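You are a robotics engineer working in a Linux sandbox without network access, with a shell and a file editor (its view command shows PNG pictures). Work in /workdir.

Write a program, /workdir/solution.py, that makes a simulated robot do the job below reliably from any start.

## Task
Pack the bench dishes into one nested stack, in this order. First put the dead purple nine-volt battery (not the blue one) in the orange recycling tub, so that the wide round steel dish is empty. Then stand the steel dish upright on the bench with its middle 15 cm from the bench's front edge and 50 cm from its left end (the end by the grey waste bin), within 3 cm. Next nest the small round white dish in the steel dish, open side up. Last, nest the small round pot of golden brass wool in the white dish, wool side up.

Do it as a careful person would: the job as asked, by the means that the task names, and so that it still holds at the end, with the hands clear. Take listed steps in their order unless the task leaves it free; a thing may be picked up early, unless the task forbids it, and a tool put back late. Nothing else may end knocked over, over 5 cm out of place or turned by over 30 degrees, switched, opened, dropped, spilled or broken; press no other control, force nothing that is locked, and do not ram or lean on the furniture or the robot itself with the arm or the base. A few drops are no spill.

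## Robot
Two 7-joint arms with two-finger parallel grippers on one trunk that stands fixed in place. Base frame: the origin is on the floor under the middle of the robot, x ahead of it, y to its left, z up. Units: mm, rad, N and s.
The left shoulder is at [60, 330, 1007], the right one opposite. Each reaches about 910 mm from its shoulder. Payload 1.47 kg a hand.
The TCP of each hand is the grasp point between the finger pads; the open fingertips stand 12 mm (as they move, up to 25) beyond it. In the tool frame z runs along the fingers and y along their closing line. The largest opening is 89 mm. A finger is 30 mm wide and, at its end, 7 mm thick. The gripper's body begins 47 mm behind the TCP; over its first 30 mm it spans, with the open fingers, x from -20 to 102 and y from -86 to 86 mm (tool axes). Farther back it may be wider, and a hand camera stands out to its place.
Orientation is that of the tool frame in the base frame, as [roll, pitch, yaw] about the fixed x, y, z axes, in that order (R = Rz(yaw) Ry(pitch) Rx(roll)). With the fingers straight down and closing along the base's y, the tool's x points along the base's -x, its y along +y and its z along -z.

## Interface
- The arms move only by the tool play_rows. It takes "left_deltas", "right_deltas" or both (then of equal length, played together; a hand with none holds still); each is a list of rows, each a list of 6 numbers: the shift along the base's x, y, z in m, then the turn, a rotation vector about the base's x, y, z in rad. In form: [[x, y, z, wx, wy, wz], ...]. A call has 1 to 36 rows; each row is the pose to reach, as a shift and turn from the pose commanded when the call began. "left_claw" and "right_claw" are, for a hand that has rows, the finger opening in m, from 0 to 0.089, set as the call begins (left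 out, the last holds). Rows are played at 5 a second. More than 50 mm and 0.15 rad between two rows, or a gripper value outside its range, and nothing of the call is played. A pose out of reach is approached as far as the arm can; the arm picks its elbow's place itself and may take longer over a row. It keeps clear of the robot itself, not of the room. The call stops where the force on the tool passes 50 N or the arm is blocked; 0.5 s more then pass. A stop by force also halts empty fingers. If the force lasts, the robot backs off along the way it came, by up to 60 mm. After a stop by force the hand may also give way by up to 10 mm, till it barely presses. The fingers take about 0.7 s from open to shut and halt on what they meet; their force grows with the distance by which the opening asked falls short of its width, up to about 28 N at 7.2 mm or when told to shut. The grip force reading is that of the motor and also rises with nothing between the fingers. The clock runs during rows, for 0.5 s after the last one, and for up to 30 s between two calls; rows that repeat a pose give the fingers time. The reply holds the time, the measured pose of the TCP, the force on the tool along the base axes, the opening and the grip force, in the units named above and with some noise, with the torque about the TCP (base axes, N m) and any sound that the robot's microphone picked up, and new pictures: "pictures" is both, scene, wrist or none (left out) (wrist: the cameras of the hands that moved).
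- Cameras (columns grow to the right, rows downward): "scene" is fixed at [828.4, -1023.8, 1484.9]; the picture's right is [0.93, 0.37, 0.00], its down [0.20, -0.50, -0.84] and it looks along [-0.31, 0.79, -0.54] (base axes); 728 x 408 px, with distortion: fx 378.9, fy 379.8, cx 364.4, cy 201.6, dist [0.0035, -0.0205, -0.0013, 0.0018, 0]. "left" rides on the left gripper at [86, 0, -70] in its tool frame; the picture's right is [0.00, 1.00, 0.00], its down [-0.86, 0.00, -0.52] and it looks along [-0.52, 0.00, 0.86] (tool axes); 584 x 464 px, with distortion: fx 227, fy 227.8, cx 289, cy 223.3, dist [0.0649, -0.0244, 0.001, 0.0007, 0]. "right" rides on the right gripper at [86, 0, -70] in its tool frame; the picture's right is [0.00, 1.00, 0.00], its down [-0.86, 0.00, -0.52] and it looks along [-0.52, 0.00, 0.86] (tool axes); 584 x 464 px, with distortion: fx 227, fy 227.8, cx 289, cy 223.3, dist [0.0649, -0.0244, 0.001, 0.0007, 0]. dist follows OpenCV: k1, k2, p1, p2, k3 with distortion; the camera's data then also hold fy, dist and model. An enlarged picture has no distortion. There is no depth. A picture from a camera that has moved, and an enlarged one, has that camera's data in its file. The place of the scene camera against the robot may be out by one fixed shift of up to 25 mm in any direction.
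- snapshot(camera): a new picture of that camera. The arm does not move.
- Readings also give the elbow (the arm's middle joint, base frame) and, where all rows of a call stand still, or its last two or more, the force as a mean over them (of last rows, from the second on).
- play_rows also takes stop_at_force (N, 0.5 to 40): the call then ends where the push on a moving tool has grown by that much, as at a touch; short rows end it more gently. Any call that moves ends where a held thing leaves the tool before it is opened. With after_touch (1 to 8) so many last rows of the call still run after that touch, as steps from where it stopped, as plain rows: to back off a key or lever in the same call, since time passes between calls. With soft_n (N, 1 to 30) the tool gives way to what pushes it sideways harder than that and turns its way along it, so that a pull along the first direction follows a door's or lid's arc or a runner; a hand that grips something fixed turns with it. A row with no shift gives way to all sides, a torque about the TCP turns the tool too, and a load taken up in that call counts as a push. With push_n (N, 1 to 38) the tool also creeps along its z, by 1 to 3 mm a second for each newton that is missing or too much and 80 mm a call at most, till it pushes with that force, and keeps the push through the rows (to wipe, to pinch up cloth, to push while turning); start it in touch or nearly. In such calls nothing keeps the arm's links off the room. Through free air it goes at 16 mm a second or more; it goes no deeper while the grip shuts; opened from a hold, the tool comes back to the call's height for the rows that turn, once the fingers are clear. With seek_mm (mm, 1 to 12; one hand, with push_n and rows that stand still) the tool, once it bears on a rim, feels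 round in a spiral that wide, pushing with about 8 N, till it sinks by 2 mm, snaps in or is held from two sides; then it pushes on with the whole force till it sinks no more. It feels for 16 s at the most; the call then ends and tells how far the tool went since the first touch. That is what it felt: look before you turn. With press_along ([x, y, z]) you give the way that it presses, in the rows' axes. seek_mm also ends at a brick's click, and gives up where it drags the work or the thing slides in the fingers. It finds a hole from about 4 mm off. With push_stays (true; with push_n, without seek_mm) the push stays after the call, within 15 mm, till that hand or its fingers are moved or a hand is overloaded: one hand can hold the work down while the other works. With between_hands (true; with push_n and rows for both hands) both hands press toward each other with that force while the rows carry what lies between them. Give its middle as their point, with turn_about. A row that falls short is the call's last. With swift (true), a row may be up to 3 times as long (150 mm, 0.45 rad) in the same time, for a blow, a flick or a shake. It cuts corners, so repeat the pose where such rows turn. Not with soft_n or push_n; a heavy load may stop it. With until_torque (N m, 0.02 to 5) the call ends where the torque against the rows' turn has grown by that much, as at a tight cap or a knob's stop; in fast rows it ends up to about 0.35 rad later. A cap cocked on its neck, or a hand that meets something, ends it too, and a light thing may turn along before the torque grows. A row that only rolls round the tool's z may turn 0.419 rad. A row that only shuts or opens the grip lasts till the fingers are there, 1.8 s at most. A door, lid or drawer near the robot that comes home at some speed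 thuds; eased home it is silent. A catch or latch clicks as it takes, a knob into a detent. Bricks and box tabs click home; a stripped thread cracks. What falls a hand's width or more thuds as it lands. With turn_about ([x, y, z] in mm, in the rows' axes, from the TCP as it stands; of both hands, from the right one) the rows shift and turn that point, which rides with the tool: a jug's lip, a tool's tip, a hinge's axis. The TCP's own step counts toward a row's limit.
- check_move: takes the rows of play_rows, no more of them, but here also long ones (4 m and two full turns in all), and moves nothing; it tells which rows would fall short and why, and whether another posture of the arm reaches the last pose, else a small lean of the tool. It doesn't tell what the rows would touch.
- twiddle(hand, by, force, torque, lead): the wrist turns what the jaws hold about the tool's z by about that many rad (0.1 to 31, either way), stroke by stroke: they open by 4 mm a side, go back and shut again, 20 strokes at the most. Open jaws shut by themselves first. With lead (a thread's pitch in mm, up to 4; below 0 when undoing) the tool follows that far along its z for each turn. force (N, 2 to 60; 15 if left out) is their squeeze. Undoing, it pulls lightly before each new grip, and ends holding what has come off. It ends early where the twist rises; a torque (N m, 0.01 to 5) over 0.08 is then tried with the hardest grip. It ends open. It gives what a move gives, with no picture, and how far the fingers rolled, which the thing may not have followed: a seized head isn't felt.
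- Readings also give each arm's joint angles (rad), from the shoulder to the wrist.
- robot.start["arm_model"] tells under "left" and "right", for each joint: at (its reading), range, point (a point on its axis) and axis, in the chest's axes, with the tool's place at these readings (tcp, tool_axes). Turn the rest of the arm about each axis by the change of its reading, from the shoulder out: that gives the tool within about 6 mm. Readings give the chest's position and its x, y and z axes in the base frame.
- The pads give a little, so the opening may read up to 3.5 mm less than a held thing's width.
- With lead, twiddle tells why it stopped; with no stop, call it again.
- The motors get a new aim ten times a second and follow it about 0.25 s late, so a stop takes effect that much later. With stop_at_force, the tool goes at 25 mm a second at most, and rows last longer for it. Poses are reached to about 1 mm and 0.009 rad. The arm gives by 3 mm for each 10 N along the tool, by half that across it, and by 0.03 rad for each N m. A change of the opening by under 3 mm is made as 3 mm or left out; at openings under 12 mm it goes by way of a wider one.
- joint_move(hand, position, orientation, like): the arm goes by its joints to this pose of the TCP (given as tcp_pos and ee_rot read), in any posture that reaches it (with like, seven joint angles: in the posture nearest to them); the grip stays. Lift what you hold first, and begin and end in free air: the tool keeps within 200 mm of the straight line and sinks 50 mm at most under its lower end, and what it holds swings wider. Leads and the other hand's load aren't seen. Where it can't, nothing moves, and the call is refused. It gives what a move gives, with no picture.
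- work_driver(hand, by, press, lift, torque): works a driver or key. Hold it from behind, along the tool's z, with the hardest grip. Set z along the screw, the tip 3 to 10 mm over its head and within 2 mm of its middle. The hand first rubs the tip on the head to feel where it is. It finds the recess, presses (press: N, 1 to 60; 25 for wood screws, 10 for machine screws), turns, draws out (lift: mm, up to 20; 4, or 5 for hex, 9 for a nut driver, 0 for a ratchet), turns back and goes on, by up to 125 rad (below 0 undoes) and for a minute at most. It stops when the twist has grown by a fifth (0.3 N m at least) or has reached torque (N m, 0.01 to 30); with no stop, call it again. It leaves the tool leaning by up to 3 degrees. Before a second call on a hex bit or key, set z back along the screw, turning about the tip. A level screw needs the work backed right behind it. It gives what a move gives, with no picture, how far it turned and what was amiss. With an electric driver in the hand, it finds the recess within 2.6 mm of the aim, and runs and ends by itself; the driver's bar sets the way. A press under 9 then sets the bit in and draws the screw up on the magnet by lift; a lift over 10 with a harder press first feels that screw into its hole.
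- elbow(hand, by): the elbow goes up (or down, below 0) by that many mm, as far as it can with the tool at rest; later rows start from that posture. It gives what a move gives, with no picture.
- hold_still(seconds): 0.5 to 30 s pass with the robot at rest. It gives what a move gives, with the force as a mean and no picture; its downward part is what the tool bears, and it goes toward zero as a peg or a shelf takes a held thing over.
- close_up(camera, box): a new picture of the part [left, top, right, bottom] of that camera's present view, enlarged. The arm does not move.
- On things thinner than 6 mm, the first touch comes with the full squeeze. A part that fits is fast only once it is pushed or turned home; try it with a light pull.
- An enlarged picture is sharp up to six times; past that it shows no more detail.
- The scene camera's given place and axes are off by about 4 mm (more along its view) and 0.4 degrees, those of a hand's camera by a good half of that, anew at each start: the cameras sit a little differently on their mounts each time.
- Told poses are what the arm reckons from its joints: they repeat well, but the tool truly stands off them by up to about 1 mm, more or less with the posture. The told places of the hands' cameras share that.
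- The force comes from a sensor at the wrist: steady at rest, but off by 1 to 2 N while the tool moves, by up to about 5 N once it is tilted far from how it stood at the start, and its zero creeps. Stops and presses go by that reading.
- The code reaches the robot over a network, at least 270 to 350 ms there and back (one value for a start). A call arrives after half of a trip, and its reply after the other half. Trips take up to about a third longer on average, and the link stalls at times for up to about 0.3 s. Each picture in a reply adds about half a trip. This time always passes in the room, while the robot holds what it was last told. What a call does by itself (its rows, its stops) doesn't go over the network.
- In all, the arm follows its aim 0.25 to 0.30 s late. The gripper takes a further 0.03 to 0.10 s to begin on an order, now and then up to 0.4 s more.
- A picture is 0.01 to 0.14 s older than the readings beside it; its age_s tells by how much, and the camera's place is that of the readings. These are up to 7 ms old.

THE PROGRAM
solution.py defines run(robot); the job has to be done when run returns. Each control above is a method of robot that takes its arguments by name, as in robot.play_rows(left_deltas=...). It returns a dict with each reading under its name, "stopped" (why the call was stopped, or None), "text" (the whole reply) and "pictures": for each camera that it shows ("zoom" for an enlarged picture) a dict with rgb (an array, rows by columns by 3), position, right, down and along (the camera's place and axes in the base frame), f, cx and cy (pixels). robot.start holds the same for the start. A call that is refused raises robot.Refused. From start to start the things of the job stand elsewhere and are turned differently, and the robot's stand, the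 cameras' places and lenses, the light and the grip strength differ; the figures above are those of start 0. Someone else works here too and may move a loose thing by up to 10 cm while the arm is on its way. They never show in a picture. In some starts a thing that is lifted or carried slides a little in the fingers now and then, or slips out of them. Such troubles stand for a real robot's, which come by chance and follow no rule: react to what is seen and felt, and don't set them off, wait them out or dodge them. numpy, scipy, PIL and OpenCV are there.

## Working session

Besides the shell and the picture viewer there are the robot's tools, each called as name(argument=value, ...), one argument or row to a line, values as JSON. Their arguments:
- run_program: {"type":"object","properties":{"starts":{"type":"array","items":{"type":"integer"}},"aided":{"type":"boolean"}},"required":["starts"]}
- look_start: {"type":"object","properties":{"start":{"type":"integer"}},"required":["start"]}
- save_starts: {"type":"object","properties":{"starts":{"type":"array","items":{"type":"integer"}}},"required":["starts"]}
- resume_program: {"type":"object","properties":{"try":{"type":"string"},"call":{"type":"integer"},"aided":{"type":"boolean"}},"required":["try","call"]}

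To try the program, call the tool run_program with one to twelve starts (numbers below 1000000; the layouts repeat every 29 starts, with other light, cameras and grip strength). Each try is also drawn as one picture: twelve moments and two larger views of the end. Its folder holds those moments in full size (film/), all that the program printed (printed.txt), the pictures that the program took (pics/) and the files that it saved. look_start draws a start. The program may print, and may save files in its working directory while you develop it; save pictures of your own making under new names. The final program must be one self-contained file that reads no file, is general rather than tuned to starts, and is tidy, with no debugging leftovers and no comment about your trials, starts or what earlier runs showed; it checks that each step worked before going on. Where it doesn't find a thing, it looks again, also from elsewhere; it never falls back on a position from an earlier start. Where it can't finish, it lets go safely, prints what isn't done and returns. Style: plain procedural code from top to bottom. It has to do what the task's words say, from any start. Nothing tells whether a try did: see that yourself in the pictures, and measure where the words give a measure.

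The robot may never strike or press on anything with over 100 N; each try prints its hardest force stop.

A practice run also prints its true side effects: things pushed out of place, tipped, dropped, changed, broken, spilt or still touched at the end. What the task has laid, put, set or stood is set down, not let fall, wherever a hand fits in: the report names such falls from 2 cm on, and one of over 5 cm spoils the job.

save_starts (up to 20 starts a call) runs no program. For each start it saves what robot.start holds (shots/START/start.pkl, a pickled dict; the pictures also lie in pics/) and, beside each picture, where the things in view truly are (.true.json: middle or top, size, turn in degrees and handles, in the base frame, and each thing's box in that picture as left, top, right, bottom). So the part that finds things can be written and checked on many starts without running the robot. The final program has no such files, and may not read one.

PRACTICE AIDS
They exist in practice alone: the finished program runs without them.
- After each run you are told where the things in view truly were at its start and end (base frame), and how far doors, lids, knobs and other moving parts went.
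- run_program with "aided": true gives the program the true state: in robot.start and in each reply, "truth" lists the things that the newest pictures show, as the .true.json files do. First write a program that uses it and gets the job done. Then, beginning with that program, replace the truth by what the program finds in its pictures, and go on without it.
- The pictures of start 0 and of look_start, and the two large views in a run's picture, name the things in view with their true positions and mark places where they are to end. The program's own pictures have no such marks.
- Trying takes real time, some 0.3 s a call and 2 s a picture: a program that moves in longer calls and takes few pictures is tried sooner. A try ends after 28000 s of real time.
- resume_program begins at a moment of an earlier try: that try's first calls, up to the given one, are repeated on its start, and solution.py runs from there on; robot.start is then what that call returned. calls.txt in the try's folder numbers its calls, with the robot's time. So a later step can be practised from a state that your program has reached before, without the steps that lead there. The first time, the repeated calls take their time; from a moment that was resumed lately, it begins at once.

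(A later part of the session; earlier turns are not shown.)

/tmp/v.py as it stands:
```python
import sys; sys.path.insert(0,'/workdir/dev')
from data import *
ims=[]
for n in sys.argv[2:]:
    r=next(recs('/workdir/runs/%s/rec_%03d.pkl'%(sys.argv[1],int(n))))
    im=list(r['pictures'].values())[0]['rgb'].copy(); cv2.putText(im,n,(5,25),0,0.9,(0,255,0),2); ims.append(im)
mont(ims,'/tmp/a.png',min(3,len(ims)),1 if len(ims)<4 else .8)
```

run_program(
  starts=[59,62,63,64,67,68,69,70],
  aided=true,
)

```text
start 59: the program ran to its end; ended at 386 s after 136 calls; force stops 0; side effects: none; picture: runs/016_start59/film.png
truly, at the start (base frame, mm): nine volt battery middle [640.0, 160.0, 938.0], turned -90.0 degrees; battery recycling tub middle [732.0, 337.0, 930.0], turned 176.0 degrees; parts dish middle [640.0, 160.0, 921.0], turned -90.0 degrees; bare bench front top [640.0, -120.0, 900.0], turned -90.0 degrees; oil dish middle [582.0, -186.0, 916.0], turned -169.0 degrees; brass wool pot middle [654.0, -314.0, 913.0], turned 31.0 degrees
truly, at the end (base frame, mm): nine volt battery middle [732.0, 337.0, 917.0], turned 124.0 degrees; battery recycling tub middle [732.0, 337.0, 930.0], turned 176.0 degrees; parts dish middle [647.0, -30.0, 921.0], turned -91.0 degrees; bare bench front top [640.0, -120.0, 900.0], turned -90.0 degrees; oil dish middle [633.0, -35.0, 930.0], turned -162.0 degrees; brass wool pot middle [632.0, -37.0, 934.0], turned 41.0 degrees; solder spool middle [820.0, -330.0, 917.0], turned -150.0 degrees; grimy bridge cover middle [825.0, 200.0, 908.0], turned -78.0 degrees; wiring block middle [830.0, -235.0, 916.0], turned -90.0 degrees; spare pickup middle [830.0, 100.0, 908.0], turned -82.0 degrees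; nine volt battery middle [810.0, 35.0, 924.0], turned -90.0 degrees; rusty screw middle [901.0, 265.0, 903.0], turned -90.0 degrees; black probe lead middle [855.0, -152.0, 903.0]
truly, parts that move: cleaner start button slides from 0 (shut) to 3 (open) mm: -0 at the start, -0 to -0 on the way, -0 at the end; heat dial turns from 0 (shut) to 240 (open) degrees: 0 at the start, 0 to 0 on the way, 0 at the end; soldering station switch turns from -22 (shut) to 22 (open) degrees: -22 at the start, -22 to -22 on the way, -22 at the end; ultrasonic cleaner lid turns from 0 (shut) to 98 (open) degrees: -0 at the start, -0 to -0 on the way, -0 at the end; meter dial turns from 0 (shut) to 100 (open) degrees: 0 at the start, 0 to 0 on the way, 0 at the end
Done: the battery is in the tub, and the three dishes stand nested on their spot.
pur+ drop43 pur+ pur+ ste+ whi+ drop28 whi- bra+ drop52 bra+ bra+ drop12 bra+ t=385 pics 72

start 62: the program ran to its end; ended at 396 s after 145 calls; force stops 0; side effects: none; picture: runs/016_start62/film.png
truly, at the start (base frame, mm): nine volt battery middle [590.0, 160.0, 938.0], turned -90.0 degrees; battery recycling tub middle [639.0, 325.0, 930.0], turned 112.0 degrees; parts dish middle [590.0, 160.0, 921.0], turned -90.0 degrees; bare bench front top [590.0, -120.0, 900.0], turned -90.0 degrees; oil dish middle [528.0, -181.0, 916.0], turned -84.0 degrees; brass wool pot middle [536.0, -483.0, 913.0], turned 113.0 degrees
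truly, at the end (base frame, mm): nine volt battery middle [630.0, 288.0, 984.0], turned -72.0 degrees; battery recycling tub middle [648.0, 328.0, 930.0], turned 111.0 degrees; parts dish middle [597.0, -30.0, 921.0], turned -81.0 degrees; bare bench front top [590.0, -120.0, 900.0], turned -90.0 degrees; oil dish middle [580.0, -40.0, 930.0], turned -84.0 degrees; brass wool pot middle [536.0, -483.0, 913.0], turned 113.0 degrees; solder spool middle [770.0, -330.0, 917.0], turned -150.0 degrees; grimy bridge cover middle [775.0, 200.0, 908.0], turned -78.0 degrees; wiring block middle [780.0, -235.0, 916.0], turned -90.0 degrees; spare pickup middle [780.0, 100.0, 908.0], turned -82.0 degrees; black probe lead middle [805.0, -152.0, 903.0]; nine volt battery middle [760.0, 35.0, 924.0], turned -90.0 degrees; grimy knob middle [850.0, 170.0, 910.0], turned -90.0 degrees; iron cord middle [805.0, -529.0, 906.0]
truly, parts that move: cleaner start button slides from 0 (shut) to 3 (open) mm: -0 at the start, -0 to -0 on the way, -0 at the end; heat dial turns from 0 (shut) to 240 (open) degrees: 0 at the start, 0 to 0 on the way, 0 at the end; soldering station switch turns from -22 (shut) to 22 (open) degrees: -22 at the start, -22 to -22 on the way, -22 at the end; ultrasonic cleaner lid turns from 0 (shut) to 98 (open) degrees: -0 at the start, -0 to -0 on the way, -0 at the end; meter dial turns from 0 (shut) to 100 (open) degrees: 0 at the start, 0 to 0 on the way, 0 at the end
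Stopped because the white dish didn't come to its place in 12 tries. Not done:
- the white dish in the steel dish
- the brass wool pot in the white dish
pur+ drop50 pur- ste+ ste+ whi+ drop21 whi- whi- whi- whi- whi- whi- whi- whi- whi- whi- whi- t=395 pics 76

start 63: the program ran to its end; ended at 221 s after 72 calls; force stops 0; side effects: none; picture: runs/016_start63/film.png
truly, at the start (base frame, mm): nine volt battery middle [540.0, 210.0, 938.0], turned -90.0 degrees; battery recycling tub middle [615.0, 377.0, 930.0], turned -144.0 degrees; parts dish middle [540.0, 210.0, 921.0], turned -90.0 degrees; bare bench front top [540.0, -70.0, 900.0], turned -90.0 degrees; oil dish middle [468.0, -163.0, 916.0], turned -93.0 degrees; brass wool pot middle [475.0, -495.0, 913.0], turned 50.0 degrees
truly, at the end (base frame, mm): nine volt battery middle [611.0, 369.0, 917.0], turned -137.0 degrees; battery recycling tub middle [617.0, 375.0, 930.0], turned -141.0 degrees; parts dish middle [545.0, 23.0, 921.0], turned -89.0 degrees; bare bench front top [540.0, -70.0, 900.0], turned -90.0 degrees; oil dish middle [540.0, 11.0, 930.0], turned -95.0 degrees; brass wool pot middle [541.0, 13.0, 934.0], turned 52.0 degrees; grimy bridge cover middle [725.0, 250.0, 908.0], turned -78.0 degrees; solder spool middle [720.0, -280.0, 917.0], turned -150.0 degrees; spare pickup middle [730.0, 150.0, 908.0], turned -82.0 degrees; wiring block middle [730.0, -185.0, 916.0], turned -90.0 degrees; nine volt battery middle [710.0, 85.0, 924.0], turned -90.0 degrees; iron cord middle [755.0, -479.0, 906.0]; grimy knob middle [800.0, 220.0, 910.0], turned -90.0 degrees; black probe lead middle [755.0, -102.0, 903.0]; soldering iron middle [919.0, -368.0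, 943.0], turned -90.0 degrees; iron stand middle [900.0, -365.0, 930.0], turned -90.0 degrees
truly, parts that move: cleaner start button slides from 0 (shut) to 3 (open) mm: -0 at the start, -0 to -0 on the way, -0 at the end; ultrasonic cleaner lid turns from 0 (shut) to 98 (open) degrees: -0 at the start, -0 to -0 on the way, -0 at the end; heat dial turns from 0 (shut) to 240 (open) degrees: 0 at the start, 0 to 0 on the way, 0 at the end; soldering station switch turns from -22 (shut) to 22 (open) degrees: -22 at the start, -22 to -22 on the way, -22 at the end
Done: the battery is in the tub, and the three dishes stand nested on their spot.
pur+ drop42 ste+ whi+ drop67 bra+ drop19 t=220 pics 40

start 64: the program ran to its end; ended at 336 s after 124 calls; force stops 0; side effects: none; picture: runs/016_start64/film.png
truly, at the start (base frame, mm): nine volt battery middle [590.0, 210.0, 938.0], turned -90.0 degrees; battery recycling tub middle [554.0, 361.0, 930.0], turned -12.0 degrees; parts dish middle [590.0, 210.0, 921.0], turned -90.0 degrees; bare bench front top [590.0, -70.0, 900.0], turned -90.0 degrees; oil dish middle [569.0, -137.0, 916.0], turned 110.0 degrees; brass wool pot middle [611.0, -460.0, 913.0], turned -2.0 degrees
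truly, at the end (base frame, mm): nine volt battery middle [577.0, 354.0, 913.0], turned -109.0 degrees; battery recycling tub middle [587.0, 360.0, 930.0], turned -17.0 degrees; parts dish middle [597.0, 22.0, 921.0], turned -89.0 degrees; bare bench front top [590.0, -70.0, 900.0], turned -90.0 degrees; oil dish middle [586.0, 10.0, 930.0], turned 112.0 degrees; brass wool pot middle [611.0, -460.0, 913.0], turned -2.0 degrees; grimy bridge cover middle [775.0, 250.0, 908.0], turned -78.0 degrees; solder spool middle [770.0, -280.0, 917.0], turned -150.0 degrees; spare pickup middle [780.0, 150.0, 908.0], turned -82.0 degrees; wiring block middle [780.0, -185.0, 916.0], turned -90.0 degrees; nine volt battery middle [760.0, 85.0, 924.0], turned -90.0 degrees; iron cord middle [805.0, -479.0, 906.0]; grimy knob middle [850.0, 220.0, 910.0], turned -90.0 degrees; rusty screw middle [860.0, 303.0, 903.0], turned -70.0 degrees; black probe lead middle [805.0, -102.0, 903.0]
truly, parts that move: cleaner start button slides from 0 (shut) to 3 (open) mm: -0 at the start, -0 to -0 on the way, -0 at the end; ultrasonic cleaner lid turns from 0 (shut) to 98 (open) degrees: -0 at the start, -0 to -0 on the way, -0 at the end; heat dial turns from 0 (shut) to 240 (open) degrees: 0 at the start, 0 to 0 on the way, 0 at the end; soldering station switch turns from -22 (shut) to 22 (open) degrees: -22 at the start, -22 to -22 on the way, -22 at the end; meter dial turns from 0 (shut) to 100 (open) degrees: 0 at the start, 0 to 0 on the way, 0 at the end
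Stopped because the white dish didn't come to its place in 12 tries. Not done:
- the white dish in the steel dish
- the brass wool pot in the white dish
pur+ drop28 ste+ whi+ drop18 whi- whi- whi- whi- whi- whi- whi- whi- whi- whi- whi- t=336 pics 65

start 67: the program ran to its end; ended at 409 s after 151 calls; force stops 0; side effects: none; picture: runs/016_start67/film.png
truly, at the start (base frame, mm): nine volt battery middle [640.0, 210.0, 938.0], turned -90.0 degrees; battery recycling tub middle [686.0, 432.0, 930.0], turned -82.0 degrees; parts dish middle [640.0, 210.0, 921.0], turned -90.0 degrees; bare bench front top [640.0, -70.0, 900.0], turned -90.0 degrees; oil dish middle [573.0, -164.0, 916.0], turned -134.0 degrees; brass wool pot middle [572.0, -290.0, 913.0], turned -155.0 degrees
truly, at the end (base frame, mm): battery recycling tub middle [686.0, 432.0, 930.0], turned -82.0 degrees; parts dish middle [647.0, 21.0, 921.0], turned -89.0 degrees; bare bench front top [640.0, -70.0, 900.0], turned -90.0 degrees; oil dish middle [639.0, 7.0, 930.0], turned -135.0 degrees; brass wool pot middle [572.0, -290.0, 913.0], turned -155.0 degrees; grimy bridge cover middle [825.0, 250.0, 908.0], turned -78.0 degrees; solder spool middle [820.0, -280.0, 917.0], turned -150.0 degrees; spare pickup middle [830.0, 150.0, 908.0], turned -82.0 degrees; wiring block middle [830.0, -185.0, 916.0], turned -90.0 degrees; nine volt battery middle [810.0, 85.0, 924.0], turned -90.0 degrees; iron cord middle [855.0, -479.0, 906.0]; grimy knob middle [900.0, 220.0, 910.0], turned -90.0 degrees
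truly, parts that move: cleaner start button slides from 0 (shut) to 3 (open) mm: -0 at the start, -0 to -0 on the way, -0 at the end; heat dial turns from 0 (shut) to 240 (open) degrees: 0 at the start, 0 to 0 on the way, 0 at the end; soldering station switch turns from -22 (shut) to 22 (open) degrees: -22 at the start, -22 to -22 on the way, -22 at the end; ultrasonic cleaner lid turns from 0 (shut) to 98 (open) degrees: -0 at the start, -0 to -0 on the way, -0 at the end; meter dial turns from 0 (shut) to 100 (open) degrees: 0 at the start, 0 to 0 on the way, 0 at the end
Stopped because the white dish didn't come to its place in 12 tries. Not done:
- the white dish in the steel dish
- the brass wool pot in the white dish
pur+ drop6 pur+ pur+ ste+ whi+ drop68 whi- whi- whi- whi- whi- whi- whi- whi- whi- whi- whi- t=408 pics 80

start 68: the program ran to its end; ended at 397 s after 134 calls; force stops 0; side effects: none; picture: runs/016_start68/film.png
truly, at the start (base frame, mm): nine volt battery middle [590.0, 110.0, 938.0], turned -90.0 degrees; battery recycling tub middle [590.0, 311.0, 930.0], turned 34.0 degrees; parts dish middle [590.0, 110.0, 921.0], turned -90.0 degrees; bare bench front top [590.0, -170.0, 900.0], turned -90.0 degrees; oil dish middle [528.0, -324.0, 916.0], turned 100.0 degrees; brass wool pot middle [611.0, -561.0, 913.0], turned 24.0 degrees
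truly, at the end (base frame, mm): battery recycling tub middle [588.0, 312.0, 930.0], turned 30.0 degrees; parts dish middle [595.0, -79.0, 921.0], turned -90.0 degrees; bare bench front top [590.0, -170.0, 900.0], turned -90.0 degrees; oil dish middle [597.0, -79.0, 930.0], turned 113.0 degrees; brass wool pot middle [597.0, -81.0, 934.0], turned 141.0 degrees; solder spool middle [770.0, -380.0, 917.0], turned -150.0 degrees; wiring block middle [780.0, -285.0, 916.0], turned -90.0 degrees; grimy bridge cover middle [775.0, 150.0, 908.0], turned -78.0 degrees; black probe lead middle [805.0, -202.0, 903.0]; rusty screw middle [851.0, 215.0, 903.0], turned -90.0 degrees; rusty screw middle [860.0, 203.0, 903.0], turned -70.0 degrees; spare pickup middle [780.0, 50.0, 908.0], turned -82.0 degrees; grimy knob middle [850.0, 120.0, 910.0], turned -90.0 degrees; red probe lead middle [803.0, -106.0, 903.0]; nine volt battery middle [760.0, -15.0, 924.0], turned -90.0 degrees; iron cord middle [805.0, -579.0, 906.0]
truly, parts that move: cleaner start button slides from 0 (shut) to 3 (open) mm: -0 at the start, -0 to -0 on the way, -0 at the end; heat dial turns from 0 (shut) to 240 (open) degrees: 0 at the start, 0 to 0 on the way, 0 at the end; soldering station switch turns from -22 (shut) to 22 (open) degrees: -22 at the start, -22 to -22 on the way, -22 at the end; meter dial turns from 0 (shut) to 100 (open) degrees: 0 at the start, 0 to 0 on the way, 0 at the end
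Done: the battery is in the tub, and the three dishes stand nested on their spot.
pur+ drop46 pur- pur+ ste+ whi+ drop67 whi+ bra+ drop84 upt+ bra+ drop13 t=396 pics 69

start 69: the program ran to its end; ended at 307 s after 96 calls; force stops 0; side effects: none; picture: runs/016_start69/film.png
truly, at the start (base frame, mm): nine volt battery middle [540.0, 210.0, 938.0], turned -90.0 degrees; battery recycling tub middle [646.0, 359.0, 930.0], turned 42.0 degrees; parts dish middle [540.0, 210.0, 921.0], turned -90.0 degrees; bare bench front top [540.0, -70.0, 900.0], turned -90.0 degrees; oil dish middle [474.0, -136.0, 916.0], turned -113.0 degrees; brass wool pot middle [543.0, -282.0, 913.0], turned 111.0 degrees
truly, at the end (base frame, mm): battery recycling tub middle [660.0, 352.0, 930.0], turned 41.0 degrees; parts dish middle [546.0, 22.0, 921.0], turned -90.0 degrees; bare bench front top [540.0, -70.0, 900.0], turned -90.0 degrees; oil dish middle [544.0, 20.0, 930.0], turned -108.0 degrees; brass wool pot middle [545.0, 24.0, 934.0], turned 110.0 degrees; grimy bridge cover middle [725.0, 250.0, 908.0], turned -78.0 degrees; solder spool middle [720.0, -280.0, 917.0], turned -150.0 degrees; spare pickup middle [730.0, 150.0, 908.0], turned -82.0 degrees; wiring block middle [730.0, -185.0, 916.0], turned -90.0 degrees; nine volt battery middle [710.0, 85.0, 924.0], turned -90.0 degrees; iron cord middle [755.0, -479.0, 906.0]; grimy knob middle [800.0, 220.0, 910.0], turned -90.0 degrees; black probe lead middle [755.0, -102.0, 903.0]; soldering iron middle [919.0, -368.0, 943.0], turned -90.0 degrees; iron stand middle [900.0, -365.0, 930.0], turned -90.0 degrees; red probe lead middle [753.0, -6.0, 903.0]
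truly, parts that move: cleaner start button slides from 0 (shut) to 3 (open) mm: -0 at the start, -0 to -0 on the way, -0 at the end; ultrasonic cleaner lid turns from 0 (shut) to 98 (open) degrees: -0 at the start, -0 to -0 on the way, -0 at the end; heat dial turns from 0 (shut) to 240 (open) degrees: 0 at the start, 0 to 0 on the way, 0 at the end; soldering station switch turns from -22 (shut) to 22 (open) degrees: -22 at the start, -22 to -22 on the way, -22 at the end; meter dial turns from 0 (shut) to 100 (open) degrees: 0 at the start, 0 to 0 on the way, 0 at the end
Done: the battery is in the tub, and the three dishes stand nested on their spot.
pur+ drop39 ste+ whi+ drop73 whi+ bra+ drop21 t=307 pics 59

start 70: the program ran to its end; ended at 552 s after 165 calls; force stops 0; side effects: brass wool tipped; picture: runs/016_start70/film.png
truly, at the start (base frame, mm): nine volt battery middle [540.0, 160.0, 938.0], turned -90.0 degrees; battery recycling tub middle [645.0, 309.0, 930.0], turned -172.0 degrees; parts dish middle [540.0, 160.0, 921.0], turned -90.0 degrees; bare bench front top [540.0, -120.0, 900.0], turned -90.0 degrees; oil dish middle [499.0, -186.0, 916.0], turned 99.0 degrees; brass wool pot middle [515.0, -499.0, 913.0], turned 146.0 degrees; nine volt battery middle [710.0, 35.0, 924.0], turned -90.0 degrees; grimy bridge cover middle [725.0, 200.0, 908.0], turned -78.0 degrees; spare pickup middle [730.0, 100.0, 908.0], turned -82.0 degrees
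truly, at the end (base frame, mm): nine volt battery middle [645.0, 307.0, 913.0], turned -166.0 degrees; battery recycling tub middle [645.0, 309.0, 930.0], turned -172.0 degrees; parts dish middle [548.0, -30.0, 921.0], turned -86.0 degrees; bare bench front top [540.0, -120.0, 900.0], turned -90.0 degrees; oil dish middle [548.0, -32.0, 930.0], turned 80.0 degrees; brass wool pot middle [538.0, -128.0, 932.0], turned 163.0 degrees; solder spool middle [720.0, -330.0, 917.0], turned -150.0 degrees; grimy bridge cover middle [725.0, 200.0, 908.0], turned -78.0 degrees; wiring block middle [730.0, -235.0, 916.0], turned -90.0 degrees; spare pickup middle [730.0, 100.0, 908.0], turned -82.0 degrees; grimy knob middle [800.0, 170.0, 910.0], turned -90.0 degrees; black probe lead middle [755.0, -152.0, 903.0]; nine volt battery middle [710.0, 35.0, 924.0], turned -90.0 degrees; iron cord middle [755.0, -529.0, 906.0]; soldering iron middle [919.0, -418.0, 943.0], turned -90.0 degrees; red probe lead middle [753.0, -56.0, 903.0]
truly, parts that move: cleaner start button slides from 0 (shut) to 3 (open) mm: -0 at the start, -0 to -0 on the way, -0 at the end; ultrasonic cleaner lid turns from 0 (shut) to 98 (open) degrees: -0 at the start, -0 to -0 on the way, -0 at the end; heat dial turns from 0 (shut) to 240 (open) degrees: 0 at the start, 0 to 0 on the way, 0 at the end; soldering station switch turns from -22 (shut) to 22 (open) degrees: -22 at the start, -22 to -22 on the way, -22 at the end; meter dial turns from 0 (shut) to 100 (open) degrees: 0 at the start, 0 to 0 on the way, 0 at the end
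Stopped because the brass wool pot wasn't found. Not done:
- the brass wool pot in the white dish
pur+ drop39 pur+ ste+ whi+ drop82 whi- whi- whi- whi+ bra+ drop33 bra+ drop67 t=551 pics 116
```

```bash
cd /workdir && awk '/STAGE white/{f=1} f' runs/016_start64/log.txt | cut -c1-230 | head -42; echo =====;  awk '/STAGE purple/{f=1} /steel dish., 2/{if(f)exit} f' runs/016_start62/log.txt | cut -c1-200 | head -40
```

```text
STAGE white dish 18.173706700027697
t165.6 right n5 at [548.4, 7.2, 1001.8] F [0.3, 0.8, -0.4] w 18.9 g 0.1 j7 1.972  
        true oil dish [586.0, 10.0, 930.0] 112.0 0
t167.3 right n4 at [548.4, 7.2, 1001.8] F [0.4, 0.7, -0.3] w 18.9 g 0.1 j7 1.972  
t169.3 right n5 at [535.9, 3.0, 1034.6] F [0.5, 0.8, -0.5] w 18.9 g 0.0 j7 1.953  
t173.5 right n17 at [495.8, 62.6, 1042.1] F [0.4, 0.7, -0.4] w 18.9 g 0.1 j7 0.248  pic 31
t176.0 right n7 at [595.0, -87.1, 1044.0] F [0.4, 0.7, -0.4] w 18.9 g 0.0 j7 -0.178  pic 32
  ## find ('steel dish', 2, 'steel dish top [596.7  21.9 941.2] yaw 8 tilt [ 0. -0.] h41 s0.93')
  ## find ('white dish', 2, 'white dish top [585.5   9.8 944.4] yaw -10 tilt [-0. -0.] h30 s0.94')
  ## plan_carry {'tcp': [557.3, 53.4, 954.2], 'turn': [0.57, 0.22, -0.34], 'held_turn': [0.57, 0.22, -0.34], 'width': 7.0, 'opening': 24.0, 'release': 15.0, 'cost': 4.0, 'rise': 47.0, 'drop': 47.1, 'end_tcp': [568.5, 65.5, 954.1],
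t179.0 right n8 at [546.9, 67.7, 994.1] F [0.4, 0.1, -0.3] w 24.0 g 0.1 j7 0.346  pic 33
  ## stands_there (True, 'white dish top [585.3   9.2 944.4] yaw -21 tilt [0. 0.] h30 s0.90', array([585.5,   9.8, 944.4]))
t181.6 right n10 at [554.1, 59.4, 970.2] F [0.9, 0.0, -0.1] w 23.7 g 0.1 j7 0.36 stopped in row 8 (right hand): the force on the tool changed by as muc 
        true parts dish [597.0, 22.0, 921.0] -89.0 0
t183.3 right n4 at [553.1, 59.1, 971.8] F [0.5, 0.9, 0.7] w 24.0 g 0.0 j7 0.36  
t185.2 right n5 at [545.7, 71.4, 1004.4] F [0.4, 0.5, -0.3] w 24.0 g 0.1 j7 0.339  
  ## pick_up False
t187.2 right n6 at [496.1, 62.6, 1042.6] F [0.5, 0.6, -0.5] w 24.0 g 0.1 j7 0.225  pic 34
t189.7 right n7 at [594.8, -87.1, 1042.6] F [0.2, 0.8, -0.4] w 24.0 g 0.1 j7 -0.18  pic 35
  ## find ('steel dish', 2, 'steel dish top [596.7  22.3 941.4] yaw -23 tilt [ 0. -0.] h41 s0.84')
  ## find ('white dish', 2, 'white dish top [585.6  10.  944.5] yaw 8 tilt [-0. -0.] h30 s0.94')
  ## plan_carry {'tcp': [557.4, 53.6, 954.4], 'turn': [0.57, 0.22, -0.34], 'held_turn': [0.57, 0.22, -0.34], 'width': 7.0, 'opening': 24.0, 'release': 15.0, 'cost': 4.5, 'rise': 47.0, 'drop': 47.1, 'end_tcp': [568.6, 65.8, 954.3],
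t192.6 right n8 at [547.7, 68.3, 993.9] F [0.1, 0.5, -0.1] w 24.0 g 0.0 j7 0.337  pic 36
  ## stands_there (True, 'white dish top [585.6  10.  944.5] yaw 19 tilt [0. 0.] h30 s0.90', array([585.6,  10. , 944.5]))
t195.4 right n10 at [555.0, 58.1, 968.3] F [0.3, 0.5, 0.3] w 24.0 g 0.0 j7 0.349 stopped in row 8 (right hand): the force on the tool changed by as muc 
t197.0 right n4 at [554.8, 58.4, 968.3] F [0.3, 0.4, 0.3] w 24.0 g 0.1 j7 0.349  
t198.9 right n5 at [546.8, 70.2, 1000.5] F [0.3, 0.6, -0.1] w 24.0 g 0.1 j7 0.332  
  ## pick_up False
t201.0 right n6 at [496.3, 64.3, 1043.4] F [0.1, 0.7, -0.5] w 24.0 g 0.0 j7 0.232  pic 37
t203.5 right n7 at [595.5, -87.8, 1042.2] F [0.2, 0.7, -0.3] w 24.0 g 0.1 j7 -0.185  pic 38
  ## find ('steel dish', 2, 'steel dish top [596.8  21.9 941.3] yaw -8 tilt [ 0. -0.] h41 s0.85')
  ## find ('white dish', 2, 'white dish top [585.6   9.8 944.3] yaw 10 tilt [-0. -0.] h30 s0.94')
  ## plan_carry {'tcp': [557.4, 53.3, 954.2], 'turn': [0.57, 0.22, -0.34], 'held_turn': [0.57, 0.22, -0.34], 'width': 7.0, 'opening': 24.0, 'release': 15.0, 'cost': 4.9, 'rise': 47.0, 'drop': 47.1, 'end_tcp': [568.6, 65.5, 954.2],
t206.3 right n8 at [547.4, 68.2, 995.3] F [0.2, 0.4, -0.1] w 24.0 g 0.0 j7 0.332  pic 39
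  ## stands_there (True, 'white dish top [585.2   9.7 944.3] yaw 21 tilt [0. 0.] h30 s0.90', array([585.6,   9.8, 944.3]))
t209.1 right n10 at [555.1, 57.4, 968.3] F [0.4, 0.3, 0.7] w 24.0 g 0.2 j7 0.349 stopped in row 8 (right hand): the force on the tool changed by as muc 
t210.8 right n4 at [554.9, 57.8, 968.3] F [0.3, 0.3, 0.5] w 24.0 g 0.1 j7 0.351  
t212.7 right n5 at [546.4, 69.9, 1000.1] F [0.2, 0.6, -0.1] w 24.0 g 0.1 j7 0.333  
  ## pick_up False
t214.8 right n6 at [496.4, 63.5, 1043.3] F [0.1, 0.9, -0.4] w 24.0 g 0.0 j7 0.227  pic 40
t217.3 right n7 at [594.7, -87.5, 1042.7] F [0.2, 0.8, -0.3] w 24.0 g 0.0 j7 -0.185  pic 41
  ## find ('steel dish', 2, 'steel dish top [596.8  22.1 941.3] yaw 8 tilt [ 0. -0.] h41 s0.90')
=====
STAGE purple battery 50.201262516984166
t81.7 left n5 at [627.8, 296.9, 1032.9] F [-0.1, 0.0, -0.1] w 38.5 g 0.1 j7 0.309  
        true nine volt battery [624.0, 286.0, 985.0] -71.0 6
t83.4 left n4 at [627.8, 296.9, 1032.9] F [0.0, 0.1, -0.3] w 38.5 g 0.0 j7 0.309  
t85.4 left n5 at [622.5, 295.4, 1067.3] F [-0.2, 0.1, -0.7] w 38.5 g 0.1 j7 0.316  
        true nine volt battery [622.0, 284.0, 984.0] -71.0 0
t87.5 left n6 at [578.1, 380.2, 1042.8] F [-0.2, -0.1, -0.4] w 38.5 g 0.1 j7 -0.103  pic 15
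t89.7 left n5 at [577.0, 270.1, 1042.6] F [-0.5, 0.3, 0.0] w 38.5 g 0.1 j7 0.155  pic 16
  ## find ('orange tub', 2, 'orange tub top [639.  324.7 960.2] yaw 111 tilt [-0. -0.] h60 s0.77')
  ## find ('purple battery', 2, 'purple battery top [619.6 280.5 946. ] yaw 18 tilt [0. 0.] h44 s0.62')
  ## plan_carry {'tcp': [603.6, 275.1, 946.5], 'turn': [0.33, 0.43, 0.15], 'held_turn': [0.33, 0.43, 0.15], 'width': 17.0, 'opening': 39.0, 'release': 22.0, 'cost': 6.3, 'rise': 84.3, 'drop': 82.0, 'e
t93.9 left n6 at [581.5, 267.5, 994.5] F [-0.1, 0.0, -0.5] w 38.5 g 0.0 j7 0.757  pic 17
  ## stands_there (True, 'purple battery top [620.9 284.9 946. ] yaw 26 tilt [0. 0.] h44 s0.46', array([619.6, 280.5, 946. ]))
t97.5 left n12 at [603.6, 275.6, 946.2] F [-0.1, 0.2, -0.2] w 38.5 g 0.0 j7 0.771  
        true nine volt battery [630.0, 288.0, 984.0] -72.0 0
        true battery recycling tub [648.0, 328.0, 930.0] 111.0 0
t99.5 left n4 at [603.5, 275.4, 946.3] F [-0.2, 0.0, -0.5] w 0.0 g 20.4 j7 0.771  
t101.6 left n4 at [603.5, 275.4, 946.3] F [-0.3, 0.1, -0.3] w 38.8 g 0.0 j7 0.771  
t104.0 left n7 at [581.9, 267.5, 994.9] F [-0.2, 0.3, -0.5] w 38.8 g 0.0 j7 0.756  
  ## pick_up False
t106.3 left n6 at [578.0, 381.1, 1042.6] F [-0.2, 0.1, -0.3] w 38.8 g 0.0 j7 -0.108  pic 18
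t108.5 left n5 at [577.8, 269.3, 1042.4] F [-0.1, 0.1, -0.3] w 38.8 g 0.2 j7 0.159  pic 19
  ## find ('orange tub', 2, 'orange tub top [648.6 328.  960.2] yaw 110 tilt [-0. -0.] h60 s0.73')
t111.1 left n4 at [562.7, 341.1, 1043.4] F [0.0, 0.0, -0.6] w 38.8 g 0.1 j7 -0.108  pic 20
t113.3 left n5 at [553.4, 231.1, 1042.8] F [-0.1, 0.2, -0.5] w 38.8 g 0.0 j7 0.162  pic 21
  ## find ('purple battery', 2, None)
t117.5 left n10 at [537.0, 282.0, 1042.7] F [-0.1, 0.4, -0.2] w 38.8 g 0.1 j7 1.021  pic 22
t119.7 left n5 at [609.0, 198.5, 1041.9] F [-0.4, 0.6, -0.2] w 38.8 g 0.0 j7 1.141  pic 23
  ## find ('purple battery', 2, None)
t125.6 left n18 at [623.9, 363.2, 1043.0] F [0.0, 0.1, -0.5] w 38.8 g 0.0 j7 -1.138  pic 24
t127.8 left n5 at [537.3, 294.3, 1042.4] F [0.0, 0.0, -0.4] w 38.8 g 0.0 j7 -1.025  pic 25
  ## find ('purple battery', 2, 'purple battery top [668.8 314.1 918.8] yaw 108 tilt [0. 0.] h17 s0.64')
t131.9 left n8 at [559.5, 263.3, 1043.0] F [-0.3, -0.2, -0.2] w 38.8 g 0.0 j7 -0.276  pic 26
t134.4 left n7 at [503.4, 92.3, 1042.5] F [0.0, 0.3, -0.4] w 38.8 g 0.0 j7 0.18  pic 27
```

```bash
cd /workdir && awk '/STAGE brass/{n++} n==2' runs/016_start70/log.txt | cut -c1-200 | head -60
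```

```text
STAGE brass wool pot 67.78961359131239
t414.5 right n5 at [544.9, -80.9, 998.9] F [0.4, 0.9, -0.9] w 76.0 g 0.0 j7 0.339  
        true parts dish [548.0, -30.0, 921.0] -86.0 0
        true oil dish [548.0, -32.0, 930.0] 80.0 0
        true brass wool pot [538.0, -128.0, 932.0] 163.0 90
t416.2 right n4 at [544.9, -80.9, 998.9] F [0.3, 0.8, -0.8] w 76.0 g 0.0 j7 0.339  
t418.1 right n5 at [544.7, -80.9, 1033.8] F [0.4, 0.8, -1.0] w 76.0 g 0.1 j7 0.353  
t421.3 right n11 at [449.6, 11.8, 1042.6] F [0.6, 0.8, -0.7] w 76.0 g 0.2 j7 -0.155  pic 87
t423.9 right n7 at [543.6, -142.2, 1042.9] F [0.6, 0.7, -0.7] w 76.0 g 0.2 j7 -0.429  pic 88
  ## find ('steel dish', 2, 'steel dish top [549.3 -32.1 941.6] yaw -10 tilt [0. 0.] h41 s0.87')
  ## find ('white dish', 2, 'white dish top [548.6 -33.7 944.5] yaw 10 tilt [ 0. -0.] h30 s0.91')
t426.5 right n6 at [448.8, -28.1, 1042.7] F [0.7, 0.9, -0.6] w 76.0 g 0.1 j7 -0.218  pic 89
t429.0 right n7 at [531.4, -188.5, 1042.8] F [0.3, 1.2, -0.7] w 76.0 g 0.1 j7 -0.501  pic 90
  ## find ('upturned pot', 2, None)
  ## find ('brass wool pot', 2, None)
t433.1 right n10 at [392.4, -98.7, 1042.5] F [0.4, 0.9, -1.2] w 76.0 g 0.1 j7 -1.258  pic 91
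t436.1 right n10 at [661.3, -180.3, 1042.7] F [0.5, 0.8, -1.2] w 76.0 g 0.1 j7 -0.939  pic 92
  ## find ('upturned pot', 4, None)
  ## find ('brass wool pot', 4, None)
t442.1 right n18 at [537.9, 60.1, 1043.0] F [0.4, 0.6, -0.3] w 76.0 g 0.0 j7 1.518  pic 93
t445.1 right n9 at [441.7, -193.8, 1043.0] F [0.7, 0.7, -0.4] w 76.0 g 0.0 j7 1.564  pic 94
  ## find ('brass wool pot', 4, 'brass wool pot top [ 535.2 -141.5  932. ] yaw -5 tilt [-0.45 -1.51] h26 s0.99')
t453.8 right n21 at [359.0, -345.2, 1042.5] F [0.5, 0.8, -1.3] w 76.0 g 0.1 j7 -0.525  pic 95
t456.7 right n9 at [638.4, -328.5, 1043.1] F [0.6, 0.7, -1.4] w 76.0 g 0.0 j7 -1.004  pic 96
  ## find ('brass wool pot', 4, 'brass wool pot top [ 535.2 -141.5  932. ] yaw -5 tilt [-0.45 -1.51] h26 s0.79')
t464.4 right n18 at [548.1, -270.3, 1107.9] F [0.7, 0.3, -0.6] w 76.0 g 0.0 j7 0.929  pic 97
t466.5 right n5 at [548.4, -390.5, 1107.4] F [0.6, 0.5, -0.6] w 76.0 g 0.0 j7 0.696  pic 98
  ## find ('brass wool pot', 2, 'brass wool pot top [ 535.5 -141.7  933.2] yaw -20 tilt [-0.47 -1.5 ] h26 s0.93')
t471.3 right n10 at [415.7, -143.7, 1042.2] F [0.5, 0.2, -0.6] w 76.0 g 0.1 j7 1.272  pic 99
t474.4 right n10 at [449.8, -422.2, 1043.4] F [0.3, 0.4, -0.6] w 76.0 g 0.1 j7 0.614  pic 100
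  ## find ('upturned pot', 4, None)
  ## find ('brass wool pot', 4, None)
t477.7 right n10 at [345.1, -239.7, 1042.0] F [0.7, 0.7, -0.6] w 76.0 g 0.1 j7 0.41  pic 101
t480.8 right n10 at [568.8, -408.4, 1042.8] F [0.5, 0.5, -0.9] w 76.0 g 0.0 j7 -0.281  pic 102
  ## find ('upturned pot', 4, None)
  ## find ('brass wool pot', 4, None)
t485.6 right n18 at [532.0, -128.2, 1043.0] F [0.6, 0.3, -0.4] w 76.0 g 0.1 j7 1.874  pic 103
t488.5 right n9 at [358.7, -345.6, 1042.7] F [0.6, 0.5, -0.4] w 76.0 g 0.1 j7 1.799  pic 104
  ## find ('upturned pot', 4, None)
  ## find ('brass wool pot', 4, None)
t496.2 right n24 at [357.4, -344.9, 1042.4] F [0.8, 1.1, -1.2] w 76.0 g 0.0 j7 -0.539  pic 105
t499.1 right n9 at [636.9, -328.4, 1042.6] F [0.6, 1.1, -1.2] w 76.0 g 0.1 j7 -1.004  pic 106
  ## find ('upturned pot', 4, None)
  ## find ('brass wool pot', 4, None)
t505.1 right n17 at [414.7, -144.2, 1042.8] F [0.5, 0.3, -0.3] w 76.0 g 0.1 j7 1.269  pic 107
t508.1 right n9 at [450.6, -422.5, 1042.8] F [1.2, 0.1, -0.4] w 76.0 g 0.0 j7 0.604  pic 108
  ## find ('upturned pot', 4, None)
  ## find ('brass wool pot', 4, None)
t510.7 right n7 at [548.4, -269.3, 1108.5] F [0.5, 0.2, -0.6] w 76.0 g 0.0 j7 0.93  pic 109
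t513.0 right n6 at [548.3, -390.6, 1106.9] F [0.7, 0.8, -0.4] w 76.0 g 0.2 j7 0.698  pic 110
  ## find ('brass wool pot', 2, 'brass wool pot top [ 535.6 -142.3  933.9] yaw -23 tilt [-0.47 -1.5 ] h26 s0.93')
t518.1 right n11 at [345.4, -240.1, 1042.9] F [0.8, 0.7, -0.9] w 76.0 g 0.1 j7 0.394  pic 111
t521.2 right n10 at [568.5, -409.8, 1042.6] F [0.7, 0.7, -1.1] w 76.0 g 0.1 j7 -0.281  pic 112
  ## find ('upturned pot', 4, None)
  ## find ('brass wool pot', 4, None)
t526.1 right n18 at [533.7, -128.3, 1042.9] F [0.5, 0.3, -0.4] w 76.0 g 0.1 j7 1.873  pic 113
t529.2 right n10 at [358.2, -346.5, 1042.5] F [0.7, 0.6, 0.0] w 76.0 g 0.1 j7 1.798  pic 114
  ## find ('upturned pot', 4, None)
  ## find ('brass wool pot', 4, None)
t537.3 right n24 at [357.5, -345.3, 1042.3] F [0.6, 0.7, -1.2] w 76.0 g 0.0 j7 -0.527  pic 115
```

```bash
cd /workdir && python3 /tmp/v.py 016_start70 95 96 99 100 101 102 && cp /tmp/a.png /tmp/b.png && python3 /tmp/v.py 016_start62 24 25
```

```text
(no output)
```

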